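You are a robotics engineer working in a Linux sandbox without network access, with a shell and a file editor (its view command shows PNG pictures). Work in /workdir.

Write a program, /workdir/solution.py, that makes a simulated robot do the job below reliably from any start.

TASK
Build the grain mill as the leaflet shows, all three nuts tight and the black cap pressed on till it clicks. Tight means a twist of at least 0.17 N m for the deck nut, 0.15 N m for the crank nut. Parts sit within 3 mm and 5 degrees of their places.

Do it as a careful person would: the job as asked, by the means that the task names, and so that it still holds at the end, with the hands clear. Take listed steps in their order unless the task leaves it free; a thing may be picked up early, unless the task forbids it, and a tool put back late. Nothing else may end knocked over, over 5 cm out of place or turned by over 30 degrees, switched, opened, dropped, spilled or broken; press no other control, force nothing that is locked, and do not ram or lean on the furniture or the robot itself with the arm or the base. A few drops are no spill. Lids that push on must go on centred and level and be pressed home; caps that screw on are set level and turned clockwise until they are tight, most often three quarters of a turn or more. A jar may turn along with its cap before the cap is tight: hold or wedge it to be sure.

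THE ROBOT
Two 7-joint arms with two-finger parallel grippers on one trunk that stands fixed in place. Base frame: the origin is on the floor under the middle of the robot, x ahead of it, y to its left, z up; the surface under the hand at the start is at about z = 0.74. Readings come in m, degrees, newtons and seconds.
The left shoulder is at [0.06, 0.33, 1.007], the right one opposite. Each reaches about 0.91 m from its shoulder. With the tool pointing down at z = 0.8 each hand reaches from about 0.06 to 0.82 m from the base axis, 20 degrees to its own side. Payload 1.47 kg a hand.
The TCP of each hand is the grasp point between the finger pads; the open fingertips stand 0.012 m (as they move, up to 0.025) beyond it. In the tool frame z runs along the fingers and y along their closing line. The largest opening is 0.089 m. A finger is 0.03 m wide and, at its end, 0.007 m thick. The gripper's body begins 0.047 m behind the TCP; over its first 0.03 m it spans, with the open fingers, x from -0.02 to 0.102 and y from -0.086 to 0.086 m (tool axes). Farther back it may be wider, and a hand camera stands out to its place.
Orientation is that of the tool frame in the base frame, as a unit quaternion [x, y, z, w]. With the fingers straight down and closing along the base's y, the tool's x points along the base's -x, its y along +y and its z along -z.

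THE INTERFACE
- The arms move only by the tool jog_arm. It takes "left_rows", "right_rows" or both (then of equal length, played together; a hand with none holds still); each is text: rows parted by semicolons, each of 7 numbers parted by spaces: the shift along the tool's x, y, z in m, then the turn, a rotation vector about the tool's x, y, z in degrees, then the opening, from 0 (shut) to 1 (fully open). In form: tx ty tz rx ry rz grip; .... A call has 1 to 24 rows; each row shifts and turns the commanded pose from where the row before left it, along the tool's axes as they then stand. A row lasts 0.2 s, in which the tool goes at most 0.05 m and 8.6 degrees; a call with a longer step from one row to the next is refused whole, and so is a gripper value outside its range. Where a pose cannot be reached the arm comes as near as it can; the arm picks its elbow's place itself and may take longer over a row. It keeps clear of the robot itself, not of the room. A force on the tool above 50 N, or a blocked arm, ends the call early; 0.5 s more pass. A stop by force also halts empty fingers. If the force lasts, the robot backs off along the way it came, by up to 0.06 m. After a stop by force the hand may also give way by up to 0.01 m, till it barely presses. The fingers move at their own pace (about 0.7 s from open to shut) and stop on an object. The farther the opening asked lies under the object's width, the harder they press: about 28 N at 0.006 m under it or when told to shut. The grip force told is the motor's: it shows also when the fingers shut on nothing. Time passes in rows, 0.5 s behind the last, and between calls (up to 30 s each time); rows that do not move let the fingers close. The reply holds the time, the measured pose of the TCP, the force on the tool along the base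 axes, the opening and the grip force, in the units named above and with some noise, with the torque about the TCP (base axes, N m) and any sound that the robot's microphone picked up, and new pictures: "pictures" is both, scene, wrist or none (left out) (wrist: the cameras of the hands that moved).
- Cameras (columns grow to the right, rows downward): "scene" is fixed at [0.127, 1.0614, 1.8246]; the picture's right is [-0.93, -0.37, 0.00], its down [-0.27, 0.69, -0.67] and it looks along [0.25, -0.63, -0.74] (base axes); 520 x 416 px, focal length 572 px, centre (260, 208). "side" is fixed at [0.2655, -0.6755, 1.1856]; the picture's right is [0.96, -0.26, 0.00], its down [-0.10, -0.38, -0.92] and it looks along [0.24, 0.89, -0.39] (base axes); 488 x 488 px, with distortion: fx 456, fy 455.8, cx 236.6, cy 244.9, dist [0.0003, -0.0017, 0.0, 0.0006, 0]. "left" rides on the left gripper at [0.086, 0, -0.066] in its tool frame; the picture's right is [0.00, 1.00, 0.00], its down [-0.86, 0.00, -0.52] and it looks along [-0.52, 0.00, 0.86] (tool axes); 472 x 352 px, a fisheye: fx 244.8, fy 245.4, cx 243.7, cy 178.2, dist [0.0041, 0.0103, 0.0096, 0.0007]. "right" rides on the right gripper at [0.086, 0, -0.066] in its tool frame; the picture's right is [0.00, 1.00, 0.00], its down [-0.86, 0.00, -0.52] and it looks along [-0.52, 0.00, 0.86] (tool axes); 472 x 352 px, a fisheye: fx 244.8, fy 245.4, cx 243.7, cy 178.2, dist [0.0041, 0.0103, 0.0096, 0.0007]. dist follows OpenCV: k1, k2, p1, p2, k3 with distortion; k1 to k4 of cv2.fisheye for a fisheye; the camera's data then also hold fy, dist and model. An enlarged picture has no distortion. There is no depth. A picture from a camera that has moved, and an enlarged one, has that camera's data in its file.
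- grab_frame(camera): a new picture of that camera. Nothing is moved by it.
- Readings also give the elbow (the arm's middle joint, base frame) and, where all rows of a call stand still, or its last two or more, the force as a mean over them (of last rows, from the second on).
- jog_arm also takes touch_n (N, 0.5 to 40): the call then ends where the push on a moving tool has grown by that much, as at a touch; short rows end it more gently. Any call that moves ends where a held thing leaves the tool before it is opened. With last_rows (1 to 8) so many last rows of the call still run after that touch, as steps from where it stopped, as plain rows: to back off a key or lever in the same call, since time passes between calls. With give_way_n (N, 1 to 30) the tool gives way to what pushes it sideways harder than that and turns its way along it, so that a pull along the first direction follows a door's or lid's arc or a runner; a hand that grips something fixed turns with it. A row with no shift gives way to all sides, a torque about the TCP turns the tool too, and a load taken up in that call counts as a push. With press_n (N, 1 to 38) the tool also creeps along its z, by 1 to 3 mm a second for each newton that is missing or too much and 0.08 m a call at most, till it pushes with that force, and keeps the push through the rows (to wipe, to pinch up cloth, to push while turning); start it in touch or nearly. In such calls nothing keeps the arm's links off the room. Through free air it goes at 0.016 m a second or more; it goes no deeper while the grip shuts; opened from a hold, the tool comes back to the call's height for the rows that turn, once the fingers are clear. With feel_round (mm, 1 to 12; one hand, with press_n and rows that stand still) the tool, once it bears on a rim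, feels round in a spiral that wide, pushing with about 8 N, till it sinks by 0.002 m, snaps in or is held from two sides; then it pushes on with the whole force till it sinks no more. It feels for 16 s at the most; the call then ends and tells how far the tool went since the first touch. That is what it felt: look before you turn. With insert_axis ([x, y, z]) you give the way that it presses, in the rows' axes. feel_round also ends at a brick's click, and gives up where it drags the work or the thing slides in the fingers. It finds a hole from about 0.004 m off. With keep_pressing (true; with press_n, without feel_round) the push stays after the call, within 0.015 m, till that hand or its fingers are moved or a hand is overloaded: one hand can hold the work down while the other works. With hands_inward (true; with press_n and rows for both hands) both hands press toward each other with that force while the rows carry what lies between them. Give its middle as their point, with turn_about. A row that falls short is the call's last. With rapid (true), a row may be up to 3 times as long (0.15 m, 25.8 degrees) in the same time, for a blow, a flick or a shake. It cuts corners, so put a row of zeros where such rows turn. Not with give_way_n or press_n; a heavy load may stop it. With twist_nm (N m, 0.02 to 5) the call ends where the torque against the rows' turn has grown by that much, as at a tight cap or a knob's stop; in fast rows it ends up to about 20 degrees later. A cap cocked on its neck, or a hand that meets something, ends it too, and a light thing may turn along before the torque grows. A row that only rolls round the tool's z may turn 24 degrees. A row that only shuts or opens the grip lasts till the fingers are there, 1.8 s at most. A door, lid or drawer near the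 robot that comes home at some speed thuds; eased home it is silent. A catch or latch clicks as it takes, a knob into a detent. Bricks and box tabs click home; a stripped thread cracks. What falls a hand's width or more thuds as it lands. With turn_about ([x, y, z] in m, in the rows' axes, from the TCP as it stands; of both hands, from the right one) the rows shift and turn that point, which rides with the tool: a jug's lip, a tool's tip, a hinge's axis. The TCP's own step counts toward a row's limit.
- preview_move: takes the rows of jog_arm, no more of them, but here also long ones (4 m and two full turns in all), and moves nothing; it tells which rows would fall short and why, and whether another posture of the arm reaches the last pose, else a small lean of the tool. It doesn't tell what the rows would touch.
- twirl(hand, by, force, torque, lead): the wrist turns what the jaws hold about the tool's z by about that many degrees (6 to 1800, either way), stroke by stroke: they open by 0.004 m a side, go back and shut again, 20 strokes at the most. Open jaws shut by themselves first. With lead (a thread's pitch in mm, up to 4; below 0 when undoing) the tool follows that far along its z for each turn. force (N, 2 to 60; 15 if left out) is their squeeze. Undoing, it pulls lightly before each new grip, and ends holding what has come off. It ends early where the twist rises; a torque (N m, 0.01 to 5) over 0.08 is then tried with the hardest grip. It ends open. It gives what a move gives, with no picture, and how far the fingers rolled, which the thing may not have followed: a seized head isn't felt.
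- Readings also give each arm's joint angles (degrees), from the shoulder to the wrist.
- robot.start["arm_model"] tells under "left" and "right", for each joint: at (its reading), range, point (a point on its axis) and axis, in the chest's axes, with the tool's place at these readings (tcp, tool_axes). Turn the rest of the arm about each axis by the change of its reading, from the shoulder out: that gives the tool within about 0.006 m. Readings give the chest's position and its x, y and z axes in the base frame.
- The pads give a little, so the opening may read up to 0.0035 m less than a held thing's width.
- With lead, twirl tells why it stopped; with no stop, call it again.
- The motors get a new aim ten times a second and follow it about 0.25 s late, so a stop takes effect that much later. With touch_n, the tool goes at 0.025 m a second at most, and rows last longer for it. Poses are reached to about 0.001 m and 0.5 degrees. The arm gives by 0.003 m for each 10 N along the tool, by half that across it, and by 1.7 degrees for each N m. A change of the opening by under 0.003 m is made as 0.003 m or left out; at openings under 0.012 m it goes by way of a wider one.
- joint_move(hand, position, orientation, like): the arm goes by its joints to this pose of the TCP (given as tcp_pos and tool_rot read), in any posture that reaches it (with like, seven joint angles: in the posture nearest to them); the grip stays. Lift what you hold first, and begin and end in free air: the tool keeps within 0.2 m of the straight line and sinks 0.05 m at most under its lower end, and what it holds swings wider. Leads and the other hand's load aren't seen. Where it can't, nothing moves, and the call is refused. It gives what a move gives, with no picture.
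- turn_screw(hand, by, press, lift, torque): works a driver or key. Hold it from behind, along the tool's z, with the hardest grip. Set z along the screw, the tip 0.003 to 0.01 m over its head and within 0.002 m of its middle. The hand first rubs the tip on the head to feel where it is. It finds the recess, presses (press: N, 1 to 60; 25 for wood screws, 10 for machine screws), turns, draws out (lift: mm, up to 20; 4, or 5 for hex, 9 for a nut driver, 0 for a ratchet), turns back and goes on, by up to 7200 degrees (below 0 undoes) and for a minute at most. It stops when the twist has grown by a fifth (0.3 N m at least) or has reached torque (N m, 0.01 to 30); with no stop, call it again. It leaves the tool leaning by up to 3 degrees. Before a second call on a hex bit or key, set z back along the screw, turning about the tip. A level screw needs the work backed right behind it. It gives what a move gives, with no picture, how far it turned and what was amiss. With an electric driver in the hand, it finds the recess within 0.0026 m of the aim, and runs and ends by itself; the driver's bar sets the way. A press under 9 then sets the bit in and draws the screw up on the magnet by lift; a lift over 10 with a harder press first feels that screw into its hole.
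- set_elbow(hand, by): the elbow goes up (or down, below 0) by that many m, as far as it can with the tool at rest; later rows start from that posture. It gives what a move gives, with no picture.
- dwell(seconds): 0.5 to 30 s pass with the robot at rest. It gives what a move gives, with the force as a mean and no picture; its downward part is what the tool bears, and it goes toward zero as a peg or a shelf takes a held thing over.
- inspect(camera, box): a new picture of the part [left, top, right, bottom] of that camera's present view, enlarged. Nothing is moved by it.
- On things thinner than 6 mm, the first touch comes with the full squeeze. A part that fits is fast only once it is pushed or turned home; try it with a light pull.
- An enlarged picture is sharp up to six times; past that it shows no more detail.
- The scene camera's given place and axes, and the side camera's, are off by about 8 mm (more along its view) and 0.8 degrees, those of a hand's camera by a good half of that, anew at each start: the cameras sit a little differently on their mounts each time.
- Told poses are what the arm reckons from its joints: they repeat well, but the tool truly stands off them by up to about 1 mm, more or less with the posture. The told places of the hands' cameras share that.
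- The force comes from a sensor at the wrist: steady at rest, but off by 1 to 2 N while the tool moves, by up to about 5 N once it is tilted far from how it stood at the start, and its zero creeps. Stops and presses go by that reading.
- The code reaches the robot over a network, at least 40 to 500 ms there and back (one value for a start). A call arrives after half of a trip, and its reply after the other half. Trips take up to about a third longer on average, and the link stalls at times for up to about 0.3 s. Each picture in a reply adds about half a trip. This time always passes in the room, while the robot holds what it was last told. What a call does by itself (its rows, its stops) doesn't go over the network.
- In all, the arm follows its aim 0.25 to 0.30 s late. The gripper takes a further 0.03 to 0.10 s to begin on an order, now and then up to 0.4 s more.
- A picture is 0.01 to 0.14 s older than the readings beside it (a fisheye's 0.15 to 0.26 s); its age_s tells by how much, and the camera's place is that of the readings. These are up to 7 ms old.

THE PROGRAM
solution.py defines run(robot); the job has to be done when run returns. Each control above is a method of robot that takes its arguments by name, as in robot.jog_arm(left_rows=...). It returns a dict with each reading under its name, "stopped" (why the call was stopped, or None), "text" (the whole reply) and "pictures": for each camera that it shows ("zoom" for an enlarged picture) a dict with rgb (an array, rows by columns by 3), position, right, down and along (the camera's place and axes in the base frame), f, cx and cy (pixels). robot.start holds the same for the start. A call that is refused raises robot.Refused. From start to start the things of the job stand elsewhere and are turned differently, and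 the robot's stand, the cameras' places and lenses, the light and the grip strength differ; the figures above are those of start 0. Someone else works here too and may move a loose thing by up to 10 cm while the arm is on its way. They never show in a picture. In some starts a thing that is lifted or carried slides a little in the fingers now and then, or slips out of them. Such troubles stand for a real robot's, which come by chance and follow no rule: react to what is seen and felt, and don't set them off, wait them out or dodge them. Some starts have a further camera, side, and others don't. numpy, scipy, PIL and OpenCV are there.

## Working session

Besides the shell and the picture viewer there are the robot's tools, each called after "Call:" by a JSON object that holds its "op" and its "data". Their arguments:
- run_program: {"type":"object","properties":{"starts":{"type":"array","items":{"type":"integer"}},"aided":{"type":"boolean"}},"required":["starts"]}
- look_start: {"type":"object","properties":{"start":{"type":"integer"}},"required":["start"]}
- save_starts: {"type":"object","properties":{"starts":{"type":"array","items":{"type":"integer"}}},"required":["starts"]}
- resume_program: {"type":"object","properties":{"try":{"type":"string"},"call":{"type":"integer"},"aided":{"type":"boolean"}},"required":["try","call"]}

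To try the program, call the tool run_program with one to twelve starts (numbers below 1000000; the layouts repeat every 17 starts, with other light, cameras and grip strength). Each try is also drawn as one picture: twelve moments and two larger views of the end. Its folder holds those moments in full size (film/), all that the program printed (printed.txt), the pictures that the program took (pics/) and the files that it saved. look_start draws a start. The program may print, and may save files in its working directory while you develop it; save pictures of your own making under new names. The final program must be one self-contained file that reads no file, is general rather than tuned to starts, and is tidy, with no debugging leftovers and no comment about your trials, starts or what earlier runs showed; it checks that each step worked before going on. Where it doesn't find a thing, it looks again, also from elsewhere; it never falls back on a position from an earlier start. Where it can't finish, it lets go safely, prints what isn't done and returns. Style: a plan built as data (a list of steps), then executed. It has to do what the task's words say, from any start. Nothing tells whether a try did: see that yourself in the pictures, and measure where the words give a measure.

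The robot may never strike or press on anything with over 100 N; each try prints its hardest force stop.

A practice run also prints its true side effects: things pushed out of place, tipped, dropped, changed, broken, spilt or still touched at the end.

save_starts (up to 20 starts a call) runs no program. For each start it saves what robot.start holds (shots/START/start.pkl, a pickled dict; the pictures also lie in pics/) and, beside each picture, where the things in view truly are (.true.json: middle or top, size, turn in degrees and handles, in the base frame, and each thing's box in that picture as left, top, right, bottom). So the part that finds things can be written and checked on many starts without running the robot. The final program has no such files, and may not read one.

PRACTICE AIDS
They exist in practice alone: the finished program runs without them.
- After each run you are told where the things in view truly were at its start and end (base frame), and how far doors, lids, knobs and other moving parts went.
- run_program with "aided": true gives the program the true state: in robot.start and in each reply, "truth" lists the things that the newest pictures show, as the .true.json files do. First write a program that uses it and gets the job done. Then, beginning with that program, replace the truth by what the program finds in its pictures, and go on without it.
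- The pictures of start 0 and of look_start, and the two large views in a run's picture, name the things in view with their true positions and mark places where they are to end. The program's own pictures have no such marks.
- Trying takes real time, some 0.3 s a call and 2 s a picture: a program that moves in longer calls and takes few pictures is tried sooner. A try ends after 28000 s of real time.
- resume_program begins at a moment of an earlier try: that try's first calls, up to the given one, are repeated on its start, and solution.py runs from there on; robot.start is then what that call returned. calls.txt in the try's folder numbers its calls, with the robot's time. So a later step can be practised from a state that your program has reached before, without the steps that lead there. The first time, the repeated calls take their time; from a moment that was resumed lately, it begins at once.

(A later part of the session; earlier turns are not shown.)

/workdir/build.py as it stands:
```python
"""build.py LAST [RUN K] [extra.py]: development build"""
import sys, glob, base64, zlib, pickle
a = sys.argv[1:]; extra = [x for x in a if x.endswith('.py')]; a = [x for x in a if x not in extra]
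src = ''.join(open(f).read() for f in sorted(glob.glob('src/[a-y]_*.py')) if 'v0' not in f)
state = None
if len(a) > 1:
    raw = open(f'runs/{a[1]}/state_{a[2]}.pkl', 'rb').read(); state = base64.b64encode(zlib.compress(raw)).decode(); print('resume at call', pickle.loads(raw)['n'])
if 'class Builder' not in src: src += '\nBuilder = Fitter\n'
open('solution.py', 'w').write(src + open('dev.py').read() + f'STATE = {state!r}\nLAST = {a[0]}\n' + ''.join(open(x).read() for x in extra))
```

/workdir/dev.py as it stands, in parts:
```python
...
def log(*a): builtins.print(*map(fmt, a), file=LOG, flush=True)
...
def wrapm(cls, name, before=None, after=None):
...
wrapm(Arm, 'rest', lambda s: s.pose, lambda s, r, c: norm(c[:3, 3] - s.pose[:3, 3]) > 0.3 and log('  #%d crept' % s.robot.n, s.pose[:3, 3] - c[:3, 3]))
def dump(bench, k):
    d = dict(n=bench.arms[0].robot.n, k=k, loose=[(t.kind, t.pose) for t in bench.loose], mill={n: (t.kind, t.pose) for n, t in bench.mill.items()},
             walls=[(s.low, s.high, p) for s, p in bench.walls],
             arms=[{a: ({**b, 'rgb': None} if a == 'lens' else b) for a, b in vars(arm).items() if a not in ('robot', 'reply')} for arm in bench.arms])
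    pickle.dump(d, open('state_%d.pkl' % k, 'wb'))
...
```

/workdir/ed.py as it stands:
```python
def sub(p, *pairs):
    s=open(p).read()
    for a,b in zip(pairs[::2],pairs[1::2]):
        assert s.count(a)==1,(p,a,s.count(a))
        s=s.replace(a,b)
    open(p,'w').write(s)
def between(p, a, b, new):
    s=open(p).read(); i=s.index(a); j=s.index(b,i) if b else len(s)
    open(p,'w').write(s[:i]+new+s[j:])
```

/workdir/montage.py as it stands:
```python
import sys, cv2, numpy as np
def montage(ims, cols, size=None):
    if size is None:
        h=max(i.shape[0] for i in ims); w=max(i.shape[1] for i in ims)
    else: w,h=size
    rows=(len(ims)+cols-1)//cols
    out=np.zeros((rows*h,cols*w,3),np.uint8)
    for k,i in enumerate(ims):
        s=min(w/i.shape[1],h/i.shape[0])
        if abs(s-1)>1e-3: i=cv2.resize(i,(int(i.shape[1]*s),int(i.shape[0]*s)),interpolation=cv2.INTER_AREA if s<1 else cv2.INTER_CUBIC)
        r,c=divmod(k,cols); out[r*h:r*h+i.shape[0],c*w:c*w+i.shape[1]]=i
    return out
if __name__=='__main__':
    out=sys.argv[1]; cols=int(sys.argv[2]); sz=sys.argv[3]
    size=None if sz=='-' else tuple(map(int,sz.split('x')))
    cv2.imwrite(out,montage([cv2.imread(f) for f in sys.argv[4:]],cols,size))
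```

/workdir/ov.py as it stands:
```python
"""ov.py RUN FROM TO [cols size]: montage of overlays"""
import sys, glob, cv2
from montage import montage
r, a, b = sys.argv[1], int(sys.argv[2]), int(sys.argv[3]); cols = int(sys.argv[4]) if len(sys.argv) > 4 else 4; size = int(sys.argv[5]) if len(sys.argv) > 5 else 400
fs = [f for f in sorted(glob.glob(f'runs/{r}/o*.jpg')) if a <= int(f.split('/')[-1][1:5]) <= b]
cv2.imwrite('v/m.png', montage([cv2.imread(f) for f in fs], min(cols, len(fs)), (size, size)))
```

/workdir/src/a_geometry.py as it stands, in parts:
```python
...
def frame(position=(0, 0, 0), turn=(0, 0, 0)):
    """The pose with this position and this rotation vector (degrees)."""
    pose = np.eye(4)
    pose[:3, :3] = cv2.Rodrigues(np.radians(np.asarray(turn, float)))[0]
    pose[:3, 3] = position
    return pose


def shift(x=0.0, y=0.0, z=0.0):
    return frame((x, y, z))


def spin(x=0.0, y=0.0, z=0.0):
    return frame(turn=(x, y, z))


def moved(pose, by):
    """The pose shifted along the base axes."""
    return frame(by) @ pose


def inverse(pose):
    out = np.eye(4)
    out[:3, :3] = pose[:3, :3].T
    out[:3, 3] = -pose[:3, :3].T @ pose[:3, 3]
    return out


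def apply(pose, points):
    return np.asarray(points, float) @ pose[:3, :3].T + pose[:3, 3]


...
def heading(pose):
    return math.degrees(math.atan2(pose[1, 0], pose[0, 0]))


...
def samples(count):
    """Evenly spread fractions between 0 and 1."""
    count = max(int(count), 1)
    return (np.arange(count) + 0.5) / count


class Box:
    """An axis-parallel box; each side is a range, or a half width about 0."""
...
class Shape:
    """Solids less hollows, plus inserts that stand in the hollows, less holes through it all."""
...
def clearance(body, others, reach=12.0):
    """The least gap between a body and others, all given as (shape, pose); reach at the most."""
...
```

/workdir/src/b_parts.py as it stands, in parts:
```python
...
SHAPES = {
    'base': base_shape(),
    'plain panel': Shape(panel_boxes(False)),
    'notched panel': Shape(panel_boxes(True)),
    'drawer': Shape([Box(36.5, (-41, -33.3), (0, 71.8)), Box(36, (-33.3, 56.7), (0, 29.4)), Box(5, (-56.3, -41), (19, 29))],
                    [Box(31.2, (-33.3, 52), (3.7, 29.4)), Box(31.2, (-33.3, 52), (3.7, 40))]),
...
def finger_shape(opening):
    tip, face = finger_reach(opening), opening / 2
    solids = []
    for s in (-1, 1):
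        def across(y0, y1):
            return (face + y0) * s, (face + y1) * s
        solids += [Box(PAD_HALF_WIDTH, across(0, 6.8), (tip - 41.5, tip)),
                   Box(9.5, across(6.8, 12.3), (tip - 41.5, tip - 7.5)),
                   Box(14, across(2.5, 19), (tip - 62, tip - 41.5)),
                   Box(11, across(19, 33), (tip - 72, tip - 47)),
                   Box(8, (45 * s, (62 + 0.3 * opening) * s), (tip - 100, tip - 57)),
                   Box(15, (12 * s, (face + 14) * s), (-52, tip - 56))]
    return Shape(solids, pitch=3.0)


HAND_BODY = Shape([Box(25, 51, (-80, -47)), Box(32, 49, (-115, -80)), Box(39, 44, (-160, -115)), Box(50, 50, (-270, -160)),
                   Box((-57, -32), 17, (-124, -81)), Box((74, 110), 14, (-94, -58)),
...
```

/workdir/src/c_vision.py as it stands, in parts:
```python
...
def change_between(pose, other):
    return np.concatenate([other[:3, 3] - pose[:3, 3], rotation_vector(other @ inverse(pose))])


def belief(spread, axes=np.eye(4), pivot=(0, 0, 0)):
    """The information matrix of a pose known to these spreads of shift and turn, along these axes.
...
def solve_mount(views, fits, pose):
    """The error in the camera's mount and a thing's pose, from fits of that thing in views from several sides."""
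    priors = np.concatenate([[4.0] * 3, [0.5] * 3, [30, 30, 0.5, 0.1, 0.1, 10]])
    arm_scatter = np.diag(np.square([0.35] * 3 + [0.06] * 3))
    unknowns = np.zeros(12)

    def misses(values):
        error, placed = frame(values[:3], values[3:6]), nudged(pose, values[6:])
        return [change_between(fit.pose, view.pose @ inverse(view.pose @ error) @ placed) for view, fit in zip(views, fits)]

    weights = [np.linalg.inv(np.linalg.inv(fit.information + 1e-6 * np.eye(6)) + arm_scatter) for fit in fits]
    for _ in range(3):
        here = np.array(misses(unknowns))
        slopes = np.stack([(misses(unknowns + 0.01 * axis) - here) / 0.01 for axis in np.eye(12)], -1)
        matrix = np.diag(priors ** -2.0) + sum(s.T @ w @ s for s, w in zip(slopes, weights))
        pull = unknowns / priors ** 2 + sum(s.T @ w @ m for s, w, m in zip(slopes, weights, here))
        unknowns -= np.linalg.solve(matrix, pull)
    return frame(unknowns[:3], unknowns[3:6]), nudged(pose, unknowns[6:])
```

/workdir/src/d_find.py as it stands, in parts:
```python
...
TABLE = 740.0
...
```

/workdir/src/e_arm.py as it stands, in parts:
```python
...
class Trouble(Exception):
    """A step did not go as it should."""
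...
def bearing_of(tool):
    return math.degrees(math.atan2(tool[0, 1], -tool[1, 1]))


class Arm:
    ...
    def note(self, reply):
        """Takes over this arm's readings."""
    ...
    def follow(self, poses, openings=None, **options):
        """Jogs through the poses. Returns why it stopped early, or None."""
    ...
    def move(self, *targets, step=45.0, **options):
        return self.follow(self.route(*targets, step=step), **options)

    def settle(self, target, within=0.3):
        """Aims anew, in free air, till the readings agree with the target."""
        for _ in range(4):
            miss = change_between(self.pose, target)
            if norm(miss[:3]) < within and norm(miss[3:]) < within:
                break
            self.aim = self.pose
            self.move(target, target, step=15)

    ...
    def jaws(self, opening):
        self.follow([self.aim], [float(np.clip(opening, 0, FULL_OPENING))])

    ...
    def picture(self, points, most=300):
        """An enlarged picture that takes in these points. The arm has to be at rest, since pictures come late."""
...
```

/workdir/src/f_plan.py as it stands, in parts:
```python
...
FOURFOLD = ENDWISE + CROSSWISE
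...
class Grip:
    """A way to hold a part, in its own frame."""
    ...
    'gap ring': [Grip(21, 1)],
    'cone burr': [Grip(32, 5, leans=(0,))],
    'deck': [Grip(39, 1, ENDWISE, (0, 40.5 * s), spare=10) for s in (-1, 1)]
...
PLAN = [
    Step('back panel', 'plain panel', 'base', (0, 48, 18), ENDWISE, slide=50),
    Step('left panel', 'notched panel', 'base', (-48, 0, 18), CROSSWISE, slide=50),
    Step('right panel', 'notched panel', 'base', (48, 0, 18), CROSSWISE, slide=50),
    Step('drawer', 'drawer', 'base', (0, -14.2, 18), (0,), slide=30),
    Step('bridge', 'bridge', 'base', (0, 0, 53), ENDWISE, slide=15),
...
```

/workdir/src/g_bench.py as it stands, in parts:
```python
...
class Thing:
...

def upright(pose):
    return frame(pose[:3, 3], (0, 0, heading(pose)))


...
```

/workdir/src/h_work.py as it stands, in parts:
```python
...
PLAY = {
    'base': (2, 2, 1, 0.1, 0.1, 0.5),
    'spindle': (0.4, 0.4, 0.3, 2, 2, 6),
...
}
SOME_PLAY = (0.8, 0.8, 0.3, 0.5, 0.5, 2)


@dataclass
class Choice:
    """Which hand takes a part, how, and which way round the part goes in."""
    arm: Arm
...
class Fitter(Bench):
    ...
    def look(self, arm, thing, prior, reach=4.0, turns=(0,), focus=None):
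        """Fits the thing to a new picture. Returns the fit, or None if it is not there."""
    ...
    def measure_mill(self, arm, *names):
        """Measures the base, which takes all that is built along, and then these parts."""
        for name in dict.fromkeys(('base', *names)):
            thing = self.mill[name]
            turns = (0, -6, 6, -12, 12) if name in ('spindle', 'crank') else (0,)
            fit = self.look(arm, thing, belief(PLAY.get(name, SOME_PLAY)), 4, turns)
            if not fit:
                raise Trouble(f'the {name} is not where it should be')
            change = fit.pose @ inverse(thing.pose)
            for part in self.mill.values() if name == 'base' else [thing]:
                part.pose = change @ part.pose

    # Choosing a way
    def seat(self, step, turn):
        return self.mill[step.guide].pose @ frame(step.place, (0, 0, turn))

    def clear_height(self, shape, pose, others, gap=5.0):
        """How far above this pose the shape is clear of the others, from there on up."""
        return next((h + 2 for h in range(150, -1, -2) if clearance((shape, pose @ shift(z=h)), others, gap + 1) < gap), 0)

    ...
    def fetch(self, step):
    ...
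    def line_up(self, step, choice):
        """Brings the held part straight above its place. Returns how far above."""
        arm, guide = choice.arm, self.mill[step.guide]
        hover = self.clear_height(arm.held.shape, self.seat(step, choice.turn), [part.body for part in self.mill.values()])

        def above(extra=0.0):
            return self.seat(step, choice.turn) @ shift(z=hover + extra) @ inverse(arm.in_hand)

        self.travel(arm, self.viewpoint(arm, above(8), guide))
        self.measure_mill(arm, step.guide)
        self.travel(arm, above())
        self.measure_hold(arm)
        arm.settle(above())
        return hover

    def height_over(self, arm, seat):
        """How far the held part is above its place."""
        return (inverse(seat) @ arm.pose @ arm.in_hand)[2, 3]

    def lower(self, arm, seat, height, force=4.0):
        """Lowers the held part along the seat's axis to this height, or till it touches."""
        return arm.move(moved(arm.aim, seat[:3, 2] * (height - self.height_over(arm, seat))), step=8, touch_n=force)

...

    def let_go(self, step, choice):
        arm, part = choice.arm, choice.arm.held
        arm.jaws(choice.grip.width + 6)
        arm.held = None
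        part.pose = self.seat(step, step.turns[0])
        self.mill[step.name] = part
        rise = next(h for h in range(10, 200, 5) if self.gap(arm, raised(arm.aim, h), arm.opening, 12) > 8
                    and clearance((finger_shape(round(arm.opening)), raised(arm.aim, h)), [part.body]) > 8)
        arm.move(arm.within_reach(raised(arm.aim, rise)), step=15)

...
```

```bash
cd /workdir && python - <<'E'
from ed import *
sub('src/f_plan.py',"[Grip(32, 5, leans=(0,))]","[Grip(25.6, 11.7, FOURFOLD, spare=18, leans=(0,))]")
between('src/h_work.py',"    def lower(self","    def let_go",'''    def lower(self, arm, seat, height, step, force=5.0):
        """Lowers the held part along the seat's axis to this height, or till it touches."""
        return arm.move(moved(arm.aim, seat[:3, 2] * (height - self.height_over(arm, seat))), step=step, touch_n=force)

    def sink(self, arm, seat, height, rim):
        """Lowers the held part as far as it will go. At each stop the hand gives way to the guide. Returns the height."""
        while True:
            if not self.lower(arm, seat, height, 3):
                return self.height_over(arm, seat)
            reached = self.height_over(arm, seat)
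            if reached > rim - 1 or reached < SEATED:
                return reached
            rim = reached

    def work_in(self, arm, seat, height):
        """Lowers the held part to this height. Where it meets a rim, it tries again a little to each side in turn."""
        rim, centre, tries = np.inf, seat, []
        while True:
            reached = self.sink(arm, seat, height or -6, rim)
            if reached < height + SEATED:
                return
            if reached < rim - 2.5:
                x, y, _ = (inverse(seat) @ arm.pose @ arm.in_hand)[:3, 3]
                rim, centre, tries = reached, seat @ shift(x, y), list(SIDE_STEPS)
            if not tries:
                raise Trouble(f'the {arm.held.kind} does not go in')
            arm.move(moved(arm.aim, seat[:3, 2] * (rim + 2 - reached)), step=4)
            arm.settle(centre @ shift(*tries.pop(0), rim + 2) @ inverse(arm.in_hand))

''')
sub('src/h_work.py','''SOME_PLAY = (0.8, 0.8, 0.3, 0.5, 0.5, 2)
''','''SOME_PLAY = (0.8, 0.8, 0.3, 0.5, 0.5, 2)

SEATED = 2.5
SIDE_STEPS = [(r * math.cos(a), r * math.sin(a)) for r, count in ((0.8, 5), (1.5, 9), (2.2, 13))
              for a in 4 * np.pi * samples(count)]
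''')
sub('src/f_plan.py',"(0, 48, 18)","(0, 48, 18.5)","(-48, 0, 18)","(-48, 0, 18.5)","(48, 0, 18)","(48, 0, 18.5)")
sub('src/e_arm.py',"for _ in range(4):\n            miss","for _ in range(3):\n            miss")
E
python build.py 10 019_start0 7
```

```text
resume at call 349
```

Call:
{"op": "resume_program", "data": {"try": "019_start0", "call": 349}}

```text
start 0: the program ran to its end; ended at 617 s after 108 calls; force stops 0; side effects: none; picture: runs/024_start0/film.png
truly, at the start (base frame, m): mill base middle [0.616, 0.151, 0.798], turned -87.0 degrees; notched side panel middle [0.671, 0.506, 0.783], turned -103.0 degrees; plain back panel middle [0.706, 0.497, 0.783], turned -103.0 degrees; notched side panel middle [0.741, 0.489, 0.783], turned -103.0 degrees; meal drawer middle [0.607, 0.352, 0.776], turned -90.0 degrees; spindle bridge middle [0.431, 0.245, 0.75], turned 53.0 degrees; square spindle middle [0.666, 0.027, 0.806], turned -73.0 degrees; gap ring middle [0.563, -0.106, 0.743], turned 7.0 degrees; cone burr middle [0.431, -0.184, 0.75], turned 45.0 degrees; bearing sleeve middle [0.658, -0.203, 0.765], turned -119.0 degrees; mill deck middle [0.482, 0.528, 0.754], turned 148.0 degrees; ring burr middle [0.575, 0.008, 0.753], turned 25.0 degrees; copper hopper middle [0.702, -0.088, 0.762], turned -90.0 degrees; mill crank middle [0.558, -0.166, 0.766], turned 24.0 degrees; crank grip middle [0.462, -0.007, 0.755], turned -6.0 degrees; deck nut middle [0.506, 0.171, 0.746], turned -40.0 degrees
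truly, at the end (base frame, m): mill base middle [0.616, 0.151, 0.798], turned -87.0 degrees; notched side panel middle [0.615, 0.199, 0.795], turned -177.0 degrees; plain back panel middle [0.664, 0.154, 0.795], turned 92.0 degrees; notched side panel middle [0.619, 0.102, 0.795], turned -177.0 degrees; meal drawer middle [0.602, 0.149, 0.794], turned -87.0 degrees; spindle bridge middle [0.617, 0.151, 0.803], turned -87.0 degrees; square spindle middle [0.617, 0.151, 0.857], turned -86.0 degrees; gap ring middle [0.617, 0.151, 0.82], turned -4.0 degrees; cone burr middle [0.617, 0.151, 0.834], turned 92.0 degrees; bearing sleeve middle [0.658, -0.203, 0.765], turned -119.0 degrees; mill deck middle [0.616, 0.151, 0.839], turned -87.0 degrees; ring burr middle [0.616, 0.151, 0.84], turned 45.0 degrees; copper hopper middle [0.702, -0.088, 0.762], turned -90.0 degrees; mill crank middle [0.558, -0.166, 0.766], turned 24.0 degrees; crank grip middle [0.462, -0.007, 0.755], turned -6.0 degrees; deck nut middle [0.506, 0.171, 0.746], turned -40.0 degrees
```

```bash
cd /workdir && grep -v crept runs/024_start0/log.txt | cut -c1-170
```

```text
STEP 7 cone burr #349 cpu 0
  choose left w 25.60 lean 0 bearing -61 -> 4 slide 11 0.1s
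  #355 look l cone burr sup 0.70 len 261 d [-0.1 -0.5 0.2 -0.0 -0.0 16.1]
  choose left w 25.60 lean 0 bearing -45 -> 4 slide 11 0.1s
  #358 look l cone burr sup 0.69 len 255 d [-0.4 -0.3 0.4 -0.0 -0.0 -0.1]
  #361 jaws 15.6 -> 25.2 F [0.2 -0.1 0.5] joints [33, 49, 29, 83, -26, 55, 24] [54, 45, 0, 84, 0, 51, 9]
  #365 look l cone burr* sup 0.69 len 196 d [0.4 0.3 -0.1 0.1 -0.3 -0.1]
  #368 look l base sup 0.65 len 2201 d [0.1 0.2 -0.4 0.0 -0.1 0.2]
  #369 look l spindle sup 0.63 len 312 d [0.2 -0.1 0.3 -0.0 -0.1 -1.2]
  #372 look l cone burr* sup 0.68 len 196 d [0.1 -0.0 0.1 -0.0 -0.1 0.0]
  #377 lower to 11.00 at [-1.2 0.6 9.9] F [-0.3 -0.6 0.1] False
  #378 jaws 31.6 -> 31.6 F [-0.3 -0.8 0.1] joints [1, 29, 20, 96, -11, 57, 27] [18, 27, 0, 96, 0, 56, 20]
  #382 look l base sup 0.62 len 1978 d [0.0 -0.1 0.3 0.0 -0.1 0.0]
  #383 look l cone burr sup 0.69 len 258 d [-0.1 -0.2 0.1 -0.0 0.1 1.1]
STEP 8 deck #383 cpu 3
  choose left w 39 lean 40 bearing -31 -> 93 slide 9 0.7s
  #386 look l deck sup 0.74 len 742 d [0.2 -0.8 0.7 -1.7 -1.5 -0.1]
  #389 look l deck sup 0.73 len 625 d [-0.3 -0.2 -0.3 0.1 0.1 0.0]
  #394 jaws 29.0 -> 35.7 F [0.5 -0.7 -0.1] joints [-23, 26, -23, 128, 85, 56, -144] [-44, 24, 0, 128, 79, 48, -143]
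  #398 look l deck* sup 0.65 len 588 d [-1.5 -0.9 1.4 1.2 -0.8 0.2]
  #402 look l base sup 0.65 len 1008 d [-0.1 0.1 -0.7 -0.2 0.0 -0.1]
  #405 look l deck* sup 0.74 len 589 d [0.1 0.2 -1.7 -0.2 -1.7 -0.3]
  #409 lower to 9.00 at [-2.2 0.3 24.8] F [-0.3 -0.6 1.5] True
  #410 lower to 9.00 at [-2.1 0.3 24.8] F [-0.5 -0.5 1.3] True
  #415 lower to 9.00 at [-0.8 0.6 12.3] F [0.1 -2.2 0.2] True
  #416 lower to 9.00 at [-0.9 0.8 10.9] F [-0.6 -2.3 -0.5] True
  #417 lower to 9.00 at [-0.5 0.4 9.8] F [0.0 -3.6 0.9] False
  #418 jaws 45.0 -> 44.9 F [-0.1 -0.8 1.1] joints [-101, -78, 95, 80, 36, 90, 94] [33, 39, 0, 81, -32, 87, 135]
  #422 look l base sup 0.67 len 502 d [0.5 1.2 2.7 0.5 -0.0 0.1]
  #423 look l deck sup 0.73 len 678 d [-0.7 0.4 -1.5 -0.5 0.1 -0.0]
STEP 9 ring burr #423 cpu 5
  choose left w 58 lean 0 bearing -30 -> -12 slide 5 0.5s
  #428 look l ring burr sup 0.66 len 830 d [0.2 0.2 -0.1 0.0 -0.0 0.5]
  #431 look l ring burr sup 0.61 len 824 d [-0.1 -0.2 0.2 0.0 -0.0 -0.3]
  #436 jaws 48.0 -> 57.1 F [0.3 -0.5 -0.1] joints [31, 39, 1, 93, -1, 48, 3] [32, 39, 0, 93, 0, 48, 2]
  #440 look l ring burr* sup 0.67 len 807 d [-0.4 -0.3 0.1 -0.0 0.1 0.0]
  #443 look l base sup 0.65 len 1002 d [-0.3 -0.7 -2.3 -0.2 -0.0 -0.1]
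  #444 look l deck sup 0.72 len 618 d [-0.3 0.8 0.7 -0.4 -0.2 0.0]
  #447 look l ring burr* sup 0.63 len 730 d [0.0 -0.0 0.0 0.0 -0.0 0.0]
  #451 lower to 5.00 at [-0.1 -0.4 5.0] F [0.0 -0.9 -1.9] False
  #452 jaws 64.0 -> 63.6 F [0.0 -1.0 0.2] joints [20, 27, -3, 97, 2, 56, 5] [18, 27, 0, 97, 0, 56, 6]
  #456 look l base sup 0.66 len 1046 d [0.1 -0.3 0.3 -0.1 0.1 -0.0]
  #457 look l ring burr sup 0.69 len 684 d [-0.1 -0.1 -0.6 0.2 0.1 -0.0]
END #457
```

```bash
cd /workdir && python ov.py 024_start0 383 457 4 380
```

```text
(no output)
```

View /workdir/v/m.png

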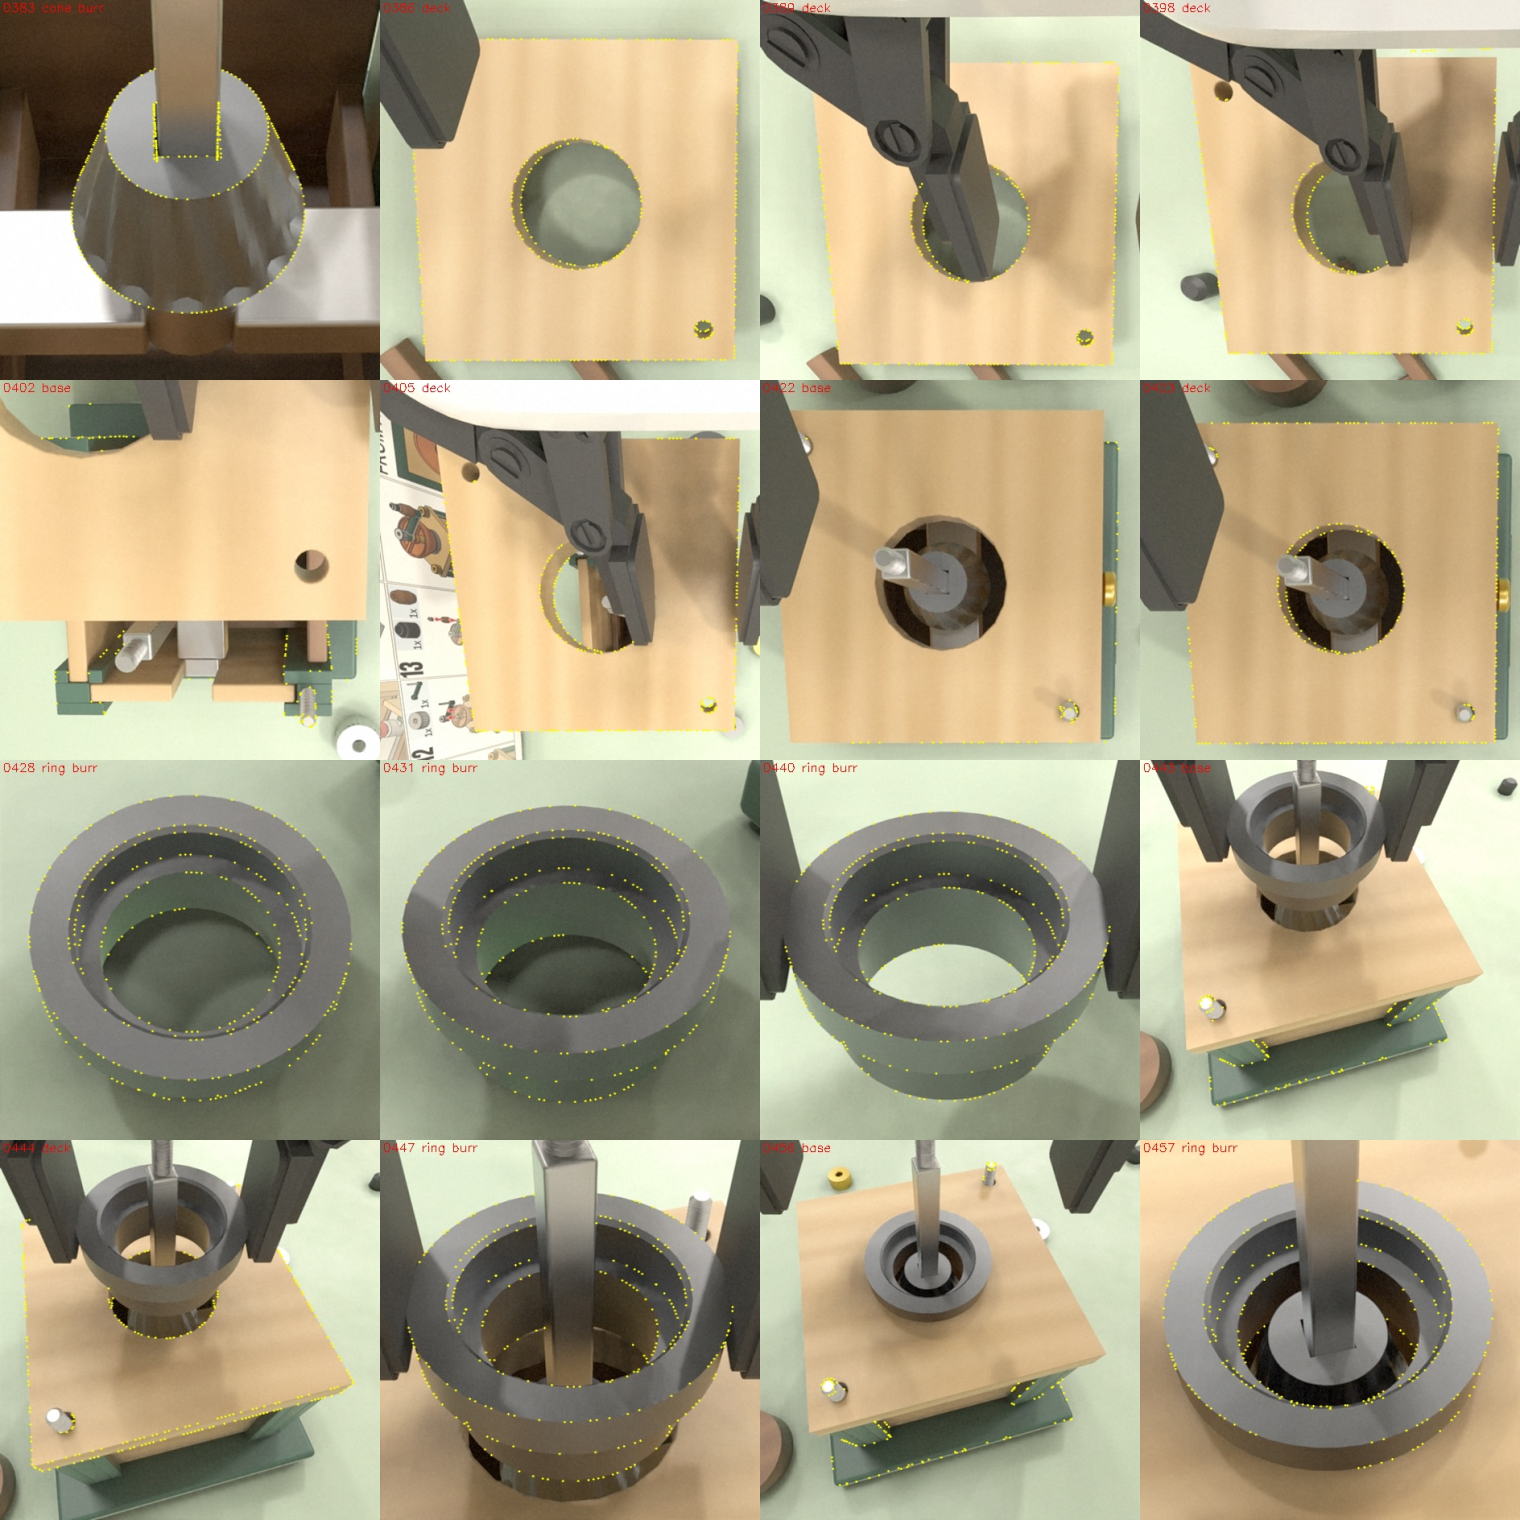

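```bash
cd /workdir && python - <<'E'
from ed import *
sub('src/b_parts.py',"    solids = []\n    for s in (-1, 1):\n        def across","    solids = [Box(26, 51, (-80, -46))]\n    for s in (-1, 1):\n        def across",
"HAND_BODY = Shape([Box(25, 51, (-80, -47)), Box(32","HAND_BODY = Shape([Box(32")
sub('src/h_work.py',"'base': (2, 2, 1, 0.1, 0.1, 0.5)","'base': (1, 1, 0.4, 0.05, 0.05, 0.3)",
'''        for name in dict.fromkeys(('base', *names)):
            thing = self.mill[name]
''','''        self.shift_mill(standing(self.mill['base'].pose))
        for name in dict.fromkeys(('base', *names)):
            thing = self.mill[name]
''',
'''            change = fit.pose @ inverse(thing.pose)
            for part in self.mill.values() if name == 'base' else [thing]:
                part.pose = change @ part.pose
''','''            if name == 'base':
                self.shift_mill(fit.pose)
            thing.pose = fit.pose

    def shift_mill(self, base_pose):
        change = base_pose @ inverse(self.mill['base'].pose)
        for part in self.mill.values():
            part.pose = change @ part.pose
''',
'''        arm.settle(above())
        return hover
''','''        arm.settle(above())
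        seat = self.seat(step, choice.turn)
        mouth = self.clear_height(arm.held.shape, seat, [part.body for part in self.mill.values()], 1.3)
        if mouth + 8 < hover and not self.lower(arm, seat, mouth + 3, 8):
            arm.settle(above(mouth + 3 - hover))
''')
sub('src/g_bench.py','''def upright(pose):
    return frame(pose[:3, 3], (0, 0, heading(pose)))
''','''def standing(pose):
    return frame((*pose[:2, 3], TABLE), (0, 0, heading(pose)))
''',"upright(pose)","standing(pose)")
sub('dev.py',"def dump(","wrapm(Arm, 'settle', lambda s, t: (s.robot.n, s.pose), lambda s, r, c, t: log('  #%d settle' % s.robot.n, 'n', s.robot.n - c[0], 'was', change_between(t, c[1]), 'is', change_between(t, s.pose)))\ndef dump(")
E
cat > /tmp/t.py <<'E'
import sys; sys.path.insert(0,'/workdir')
from data import *
b=Fitter.__new__(Fitter); b.mill={'base':Thing('base',frame((600,0,740)))}
for st in PLAN:
    seat=b.seat(st,st.turns[0]); o=[p.body for p in b.mill.values()]
    print(st.name,[b.clear_height(SHAPES[st.kind],seat,o,g) for g in (5,1.3)], 'clear at seat %.1f'%clearance((SHAPES[st.kind],seat),o), seat[2,3]-740)
    b.mill[st.name]=Thing(st.kind,seat)
E
python /tmp/t.py
cat > /tmp/x1.py <<'E'

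def extra(bench, robot):
    step = PLAN[10]
    choice = bench.fetch(step); arm = choice.arm
    bench.line_up(step, choice)
    seat = bench.seat(step, choice.turn)
    bench.lower(arm, seat, -3, 2, 3)
    log('n', robot.n, robot.last['text'])
    for i in range(8):
        arm.note(robot.twirl(hand=arm.side, by=180, lead=1.0, torque=0.2))
        log('  #%d twirl' % robot.n, (inverse(seat) @ arm.pose @ arm.in_hand)[:3, 3], 'bearing %.0f' % bearing_of(arm.pose), arm.force, 100 * arm.torque, arm.width)
        v = arm.picture(apply(seat, [(-15, -15, 0), (15, 15, 30), (15, -15, 0), (-15, 15, 30)])); cv2.imwrite('o%04d_nut.jpg' % robot.n, v.rgb[::-1, ::-1, ::-1])
E
python build.py 10 024_start0 10 /tmp/x1.py
```

```text
back panel [104, 76] clear at seat 0.5 18.5
left panel [104, 76] clear at seat 0.5 18.5
right panel [104, 76] clear at seat 0.5 18.5
drawer [98, 2] clear at seat 1.0 18.0
bridge [46, 42] clear at seat 0.0 53.0
spindle [22, 20] clear at seat 0.3 56.0
gap ring [106, 90] clear at seat 0.0 77.0
cone burr [100, 94] clear at seat 0.0 84.0
deck [92, 26] clear at seat 0.0 93.0
ring burr [24, 20] clear at seat 0.1 87.0
front deck nut [18, 14] clear at seat 0.1 105.0
back deck nut [18, 14] clear at seat 0.1 105.0
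hopper [36, 12] clear at seat -0.0 105.0
sleeve [78, 62] clear at seat 0.0 105.0
crank [28, 24] clear at seat 0.0 155.0
crank nut [16, 12] clear at seat 0.0 167.0
crank grip [46, 42] clear at seat 0.0 167.0
cap [16, 12] clear at seat -1.7 197.0
resume at call 457
```

Call:
{"op": "resume_program", "data": {"try": "024_start0", "call": 457}}

```text
start 0: the program ran to its end; ended at 803 s after 48 calls; force stops 0; side effects: none; picture: runs/025_start0/film.png
truly, at the start (base frame, m): mill base middle [0.616, 0.151, 0.798], turned -87.0 degrees; notched side panel middle [0.671, 0.506, 0.783], turned -103.0 degrees; plain back panel middle [0.706, 0.497, 0.783], turned -103.0 degrees; notched side panel middle [0.741, 0.489, 0.783], turned -103.0 degrees; meal drawer middle [0.607, 0.352, 0.776], turned -90.0 degrees; spindle bridge middle [0.431, 0.245, 0.75], turned 53.0 degrees; square spindle middle [0.666, 0.027, 0.806], turned -73.0 degrees; gap ring middle [0.563, -0.106, 0.743], turned 7.0 degrees; cone burr middle [0.431, -0.184, 0.75], turned 45.0 degrees; bearing sleeve middle [0.658, -0.203, 0.765], turned -119.0 degrees; mill deck middle [0.482, 0.528, 0.754], turned 148.0 degrees; ring burr middle [0.575, 0.008, 0.753], turned 25.0 degrees; copper hopper middle [0.702, -0.088, 0.762], turned -90.0 degrees; mill crank middle [0.558, -0.166, 0.766], turned 24.0 degrees; crank grip middle [0.462, -0.007, 0.755], turned -6.0 degrees; deck nut middle [0.506, 0.171, 0.746], turned -40.0 degrees
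truly, at the end (base frame, m): mill base middle [0.616, 0.151, 0.798], turned -87.0 degrees; notched side panel middle [0.614, 0.199, 0.795], turned -177.0 degrees; plain back panel middle [0.664, 0.154, 0.795], turned 92.0 degrees; notched side panel middle [0.619, 0.102, 0.795], turned -177.0 degrees; meal drawer middle [0.602, 0.149, 0.794], turned -87.0 degrees; spindle bridge middle [0.617, 0.151, 0.803], turned -87.0 degrees; square spindle middle [0.617, 0.151, 0.857], turned -86.0 degrees; gap ring middle [0.617, 0.151, 0.82], turned -4.0 degrees; cone burr middle [0.617, 0.151, 0.834], turned 92.0 degrees; bearing sleeve middle [0.658, -0.203, 0.765], turned -119.0 degrees; mill deck middle [0.616, 0.151, 0.839], turned -87.0 degrees; ring burr middle [0.616, 0.151, 0.84], turned 45.0 degrees; copper hopper middle [0.702, -0.088, 0.762], turned -90.0 degrees; mill crank middle [0.558, -0.166, 0.766], turned 24.0 degrees; crank grip middle [0.462, -0.007, 0.755], turned -6.0 degrees; deck nut middle [0.506, 0.171, 0.746], turned -40.0 degrees
```

```bash
cd /workdir && grep -v crept runs/025_start0/log.txt | cut -c1-370; python ov.py 025_start0 457 600 5 300
```

```text
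END #457
  choose left w 22.40 lean 0 bearing -30 -> -12 slide 0 0.1s
  #460 look l deck nut sup 0.65 len 269 d [0.1 0.0 0.7 -0.0 -0.0 -0.0]
  #463 look l deck nut sup 0.63 len 242 d [-0.2 -0.2 -0.3 -0.0 -0.0 -1.4]
  #465 settle n 2 was [0.1 -0.1 -0.1 0.2 0.1 1.2] is [0.1 -0.1 -0.1 0.2 0.1 0.2]
  #467 jaws 12.4 -> 22.8 F [0.0 -0.9 0.7] joints [31, 15, 2, 136, -1, 29, 2] [33, 15, 0, 136, 0, 29, 1]
  #471 look l deck nut* sup 0.64 len 241 d [-0.2 -0.7 -0.0 0.3 -0.2 -0.0]
  #474 look l base sup 0.58 len 125 d [-0.6 0.3 1.9 0.0 0.0 0.7]
  #477 look l deck nut* sup 0.65 len 240 d [-0.1 -0.0 -0.0 0.1 0.1 -0.0]
  #480 settle n 3 was [-0.2 -0.6 0.4 0.0 0.0 0.1] is [0.9 -0.3 -0.3 0.0 0.0 -0.4]
  #481 lower to -3.00 at [1.0 -0.3 4.5] F [-0.2 -0.9 0.1] True
n 481 clock: 646.0
left_tcp_pos: [0.5657, 0.1964, 0.879]
left_tool_rot: [0.995, -0.104, 0.0, 0.001]
left_contact_force: [-0.2, -0.9, 0.1]
left_ft_torque: [0.18, -0.07, 0.01]
left_gripper_width: 0.0228
left_gripper_force: 25.6
left_joint angles: [20.1, 15.6, -5.7, 112.4, 2.1, 52.1, 1.4]
left_elbow: [0.1832, 0.291, 1.2749]
right_tcp_pos: [0.5614, -0.5983, 1.0495]
right_tool_rot: [0.966, -0.259, -0.002, 0.0]
right_contact_force: [-0.8, -0.3, -0.1]
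right_ft_torque: [0.03, -0.12, -0.01]
right_gripper_width: 0.0884
right_gripper_force: 0.2
right_joint angles: [-27.8, 18.6, -0.4, 79.4, 0.2, 82.1, 1.7]
right_elbow: [0.187, -0.3969, 1.2679]
left joints allow a turn about the tool's z of: [180.0, -180.0]
chest position: [-0.0, -0.0, 1.0071]
chest axes: [[1.0, 0.0, 0.0], [0.0, 1.0, 0.0], [0.0, 0.0, 1.0]]
stopped in row 9 (left hand): the force on the tool changed by as much as was asked; the commanded pose now lies on the row's line, as far along as the tool got
   #482 twirl fingers rolled: 180.0 strokes: 3
  #482 twirl [1.0 -0.4 4.2] bearing -12 [0.1 -0.8 0.4] [11.0 1.0 -1.0] 34.70
   #485 twirl fingers rolled: 180.0 strokes: 3
  #485 twirl [1.4 -0.7 3.8] bearing -12 [0.0 -0.9 0.3] [13.0 0.0 0.0] 34.70
   #488 twirl fingers rolled: 180.0 strokes: 3
  #488 twirl [1.2 -0.5 2.9] bearing -12 [0.1 -1.1 0.1] [15.0 2.0 0.0] 34.30
   #491 twirl fingers rolled: 180.0 strokes: 2
  #491 twirl [0.7 0.3 2.3] bearing 168 [0.0 -1.0 0.1] [13.0 0.0 -2.0] 34.00
   #494 twirl fingers rolled: 180.0 strokes: 3
  #494 twirl [0.8 0.2 2.2] bearing 168 [0.4 -1.1 0.1] [16.0 6.0 -1.0] 33.70
   #497 twirl fingers rolled: 180.0 strokes: 3
  #497 twirl [1.1 0.2 1.8] bearing 168 [0.0 -0.9 0.0] [13.0 0.0 -1.0] 34.70
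   #500 twirl fingers rolled: 180.0 strokes: 3
  #500 twirl [1.2 -0.0 1.1] bearing 167 [0.4 -0.8 0.1] [11.0 7.0 -1.0] 34.70
   #503 twirl fingers rolled: 180.0 strokes: 3
  #503 twirl [0.9 0.1 1.1] bearing 167 [-0.1 -0.7 0.2] [9.0 -1.0 -1.0] 34.70
```

View /workdir/v/m.png

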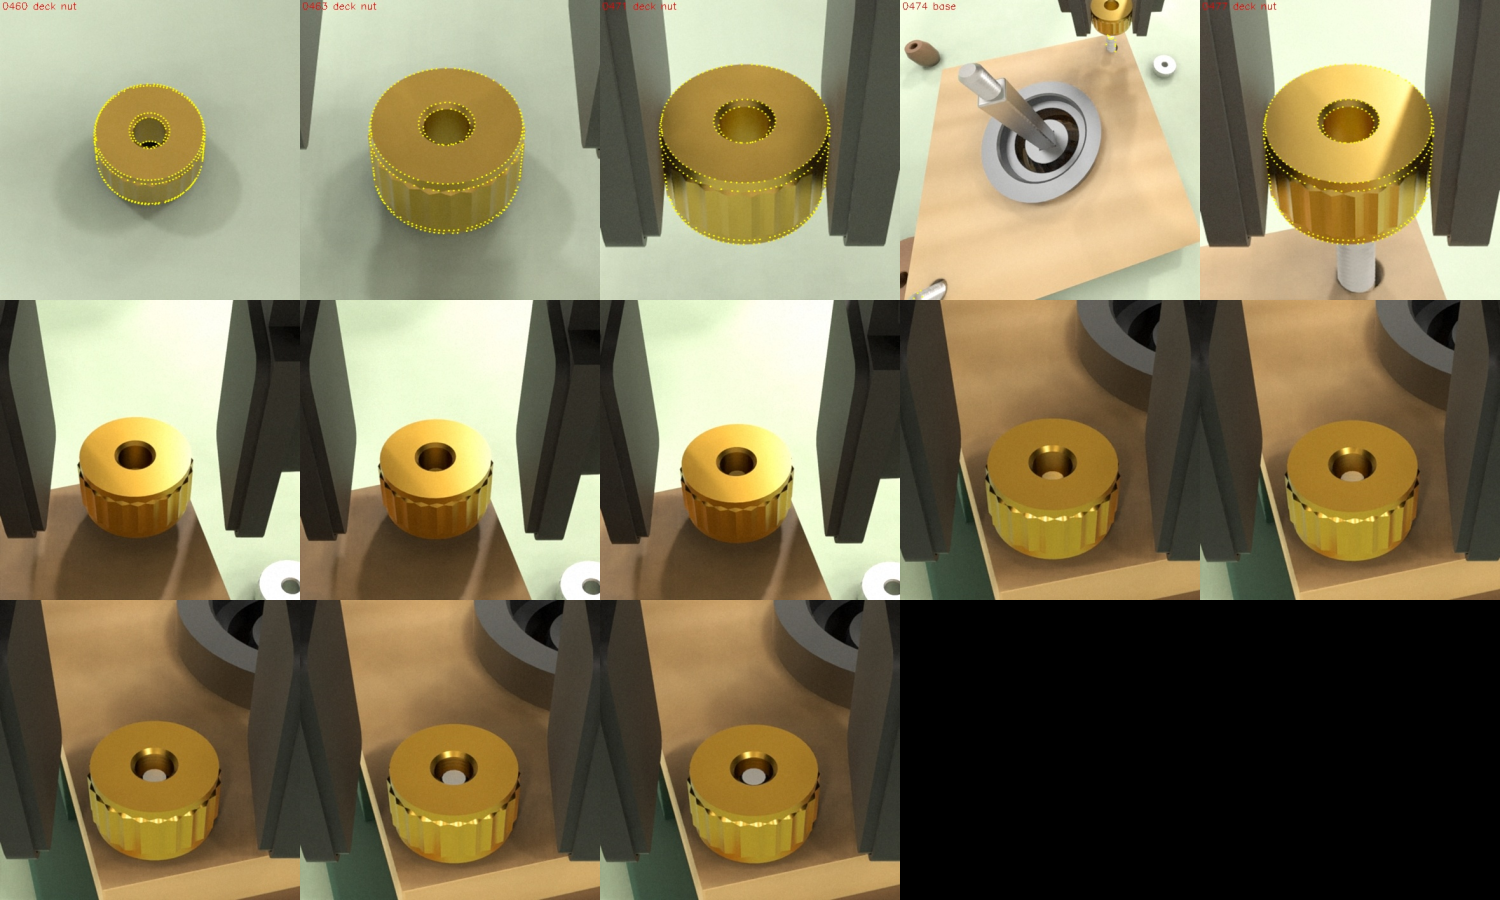

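```bash
cd /workdir && cat > /tmp/x1.py <<'E'

def extra(bench, robot):
    arm = bench.arms[0]; robot.n = 505
    arm.note(robot.dwell(seconds=0.5)); arm.aim = arm.pose; arm.opening = 34
    bench.loose.remove(min((t for t in bench.loose if t.kind == 'deck nut'), key=lambda t: t.pose[0, 3]))
    seat = bench.seat(PLAN[10], 0)
    nut = Thing('deck nut', seat @ shift(z=3))
    def height():
        f = bench.look(arm, nut, belief((0.3, 0.3, 4, 0.1, 0.1, 1)), 1.0); return (inverse(seat) @ f.pose)[:3, 3]
    log('h', height())
    start = moved(arm.pose, (*(seat[:2, 3] - arm.pose[:2, 3]), -1.5)) @ spin(z=60)
    arm.move(start); arm.settle(start)
    for i in range(14):
        arm.jaws(12)
        t0 = arm.torque.copy()
        r = arm.follow([arm.aim @ spin(z=10 * k) for k in range(1, 13)], twist_nm=0.06)
        log('  stroke', i, 'bearing %.0f' % bearing_of(arm.pose), arm.force, 100 * t0, 100 * arm.torque, arm.width, r)
        if r:
            for j in range(20):
                arm.follow([arm.aim @ spin(z=3 if j < 12 else 6)] * 3)
                log('     bearing %.1f' % bearing_of(arm.pose), 100 * arm.torque, arm.force)
            arm.jaws(32); log('h', height()); break
        arm.jaws(32)
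        arm.follow([arm.aim @ spin(z=-24 * k) for k in range(1, 6)])
        if i % 3 == 2: log('h', height())
E
python build.py 10 024_start0 10 /tmp/x1.py; tail -3 runs/025_start0/calls.txt
```

```text
resume at call 457
503 801.5 s twirl
504 802.5 s dwell
505 802.6 s inspect
```

Call:
{"op": "resume_program", "data": {"try": "025_start0", "call": 505}}

```text
start 0: the program ran to its end; ended at 897 s after 61 calls; force stops 0; side effects: none; picture: runs/026_start0/film.png
truly, at the start (base frame, m): mill base middle [0.616, 0.151, 0.798], turned -87.0 degrees; notched side panel middle [0.671, 0.506, 0.783], turned -103.0 degrees; plain back panel middle [0.706, 0.497, 0.783], turned -103.0 degrees; notched side panel middle [0.741, 0.489, 0.783], turned -103.0 degrees; meal drawer middle [0.607, 0.352, 0.776], turned -90.0 degrees; spindle bridge middle [0.431, 0.245, 0.75], turned 53.0 degrees; square spindle middle [0.666, 0.027, 0.806], turned -73.0 degrees; gap ring middle [0.563, -0.106, 0.743], turned 7.0 degrees; cone burr middle [0.431, -0.184, 0.75], turned 45.0 degrees; bearing sleeve middle [0.658, -0.203, 0.765], turned -119.0 degrees; mill deck middle [0.482, 0.528, 0.754], turned 148.0 degrees; ring burr middle [0.575, 0.008, 0.753], turned 25.0 degrees; copper hopper middle [0.702, -0.088, 0.762], turned -90.0 degrees; mill crank middle [0.558, -0.166, 0.766], turned 24.0 degrees; crank grip middle [0.462, -0.007, 0.755], turned -6.0 degrees; deck nut middle [0.506, 0.171, 0.746], turned -40.0 degrees
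truly, at the end (base frame, m): mill base middle [0.616, 0.151, 0.798], turned -87.0 degrees; notched side panel middle [0.614, 0.199, 0.795], turned -177.0 degrees; plain back panel middle [0.664, 0.154, 0.795], turned 92.0 degrees; notched side panel middle [0.619, 0.103, 0.795], turned -177.0 degrees; meal drawer middle [0.602, 0.149, 0.794], turned -87.0 degrees; spindle bridge middle [0.617, 0.151, 0.803], turned -87.0 degrees; square spindle middle [0.617, 0.151, 0.857], turned -86.0 degrees; cone burr middle [0.616, 0.151, 0.834], turned 92.0 degrees; bearing sleeve middle [0.658, -0.203, 0.765], turned -119.0 degrees; mill deck middle [0.616, 0.152, 0.839], turned -87.0 degrees; ring burr middle [0.616, 0.151, 0.84], turned 45.0 degrees; copper hopper middle [0.702, -0.088, 0.762], turned -90.0 degrees; mill crank middle [0.558, -0.166, 0.766], turned 24.0 degrees; crank grip middle [0.462, -0.007, 0.755], turned -6.0 degrees; deck nut middle [0.506, 0.171, 0.746], turned -40.0 degrees; deck nut middle [0.566, 0.196, 0.851], turned -19.0 degrees
```

```bash
cd /workdir && grep -v -E "crept|jaws" runs/026_start0/log.txt | cut -c1-200
```

```text
END #457
  #508 look l deck nut sup 0.63 len 242 d [-0.1 0.7 -1.4 -0.0 -0.0 0.0]
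h [-0.7 -0.1 1.6]
  #513 settle n 3 was [0.7 0.3 1.3 0.0 0.0 -0.3] is [0.9 0.4 -0.9 0.0 0.0 0.1]
  stroke 0 bearing -13 [-2.7 -1.7 0.3] [11.0 4.0 -2.0] [24.0 7.0 2.0] 22.10 None
  stroke 1 bearing -13 [-0.3 -0.8 0.1] [10.0 6.0 0.0] [9.0 -9.0 -1.0] 22.80 None
  stroke 2 bearing -13 [-3.6 -0.9 1.0] [10.0 9.0 0.0] [10.0 4.0 1.0] 22.80 None
  #527 look l deck nut sup 0.63 len 242 d [0.0 0.2 -2.3 -0.0 -0.0 -0.0]
h [-0.2 0.0 0.7]
  stroke 3 bearing -13 [0.7 -1.3 -1.7] [15.0 3.0 -3.0] [11.0 -9.0 -3.0] 22.10 None
  stroke 4 bearing -13 [0.0 -0.8 0.6] [7.0 -5.0 -3.0] [8.0 5.0 -4.0] 22.10 None
  stroke 5 bearing -13 [0.5 -2.2 0.3] [11.0 4.0 -2.0] [18.0 -11.0 -3.0] 22.40 None
  #541 look l deck nut sup 0.63 len 241 d [-0.2 0.1 -3.4 -0.0 -0.0 -0.0]
h [-0.1 -0.2 -0.4]
   #543 jog_arm stopped in row 4 (left hand): the torque grew by the amount asked; the commanded pose is now the measured one
  stroke 6 bearing 91 [-0.5 -0.2 0.1] [8.0 -6.0 -1.0] [15.0 -2.0 -3.0] 22.80 stopped in row 4 (left hand): the torque grew by the amount asked; the commanded pose is now the measured one
     bearing 88.9 [9.0 8.0 11.0] [0.3 -0.8 0.0]
     bearing 86.0 [7.0 -10.0 13.0] [-1.1 -0.9 0.8]
     bearing 82.8 [10.0 2.0 15.0] [1.1 -0.4 0.0]
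     bearing 80.2 [7.0 -8.0 14.0] [0.0 -0.7 0.3]
     bearing 76.8 [14.0 0.0 12.0] [-1.6 -0.9 1.5]
     bearing 73.9 [2.0 -2.0 11.0] [0.9 -0.6 0.3]
     bearing 70.9 [7.0 -5.0 6.0] [1.1 -0.4 0.3]
     bearing 67.8 [13.0 5.0 3.0] [0.7 -0.7 0.4]
     bearing 64.6 [6.0 -6.0 0.0] [0.0 -1.0 0.2]
     bearing 61.5 [18.0 5.0 -6.0] [0.1 -1.3 0.2]
     bearing 58.6 [10.0 8.0 -5.0] [-0.3 -0.6 0.7]
     bearing 56.0 [10.0 -5.0 12.0] [0.3 -0.4 -0.2]
     bearing 49.9 [16.0 1.0 24.0] [0.2 -1.5 -0.3]
     bearing 43.9 [16.0 1.0 12.0] [-0.8 -1.0 0.1]
     bearing 37.7 [9.0 -3.0 9.0] [1.2 -1.0 0.4]
     bearing 31.8 [18.0 -5.0 1.0] [-1.2 -0.8 0.6]
     bearing 25.7 [7.0 -1.0 0.0] [-0.3 -0.6 0.0]
     bearing 19.5 [5.0 -5.0 -1.0] [0.2 -1.1 -0.1]
     bearing 14.3 [17.0 -9.0 12.0] [-1.0 -1.0 0.4]
     bearing 7.8 [12.0 1.0 20.0] [0.5 -0.6 0.3]
  #566 look l deck nut sup 0.64 len 242 d [-0.2 0.1 -3.3 -0.0 -0.0 -0.0]
h [-0.1 -0.2 -0.3]
```

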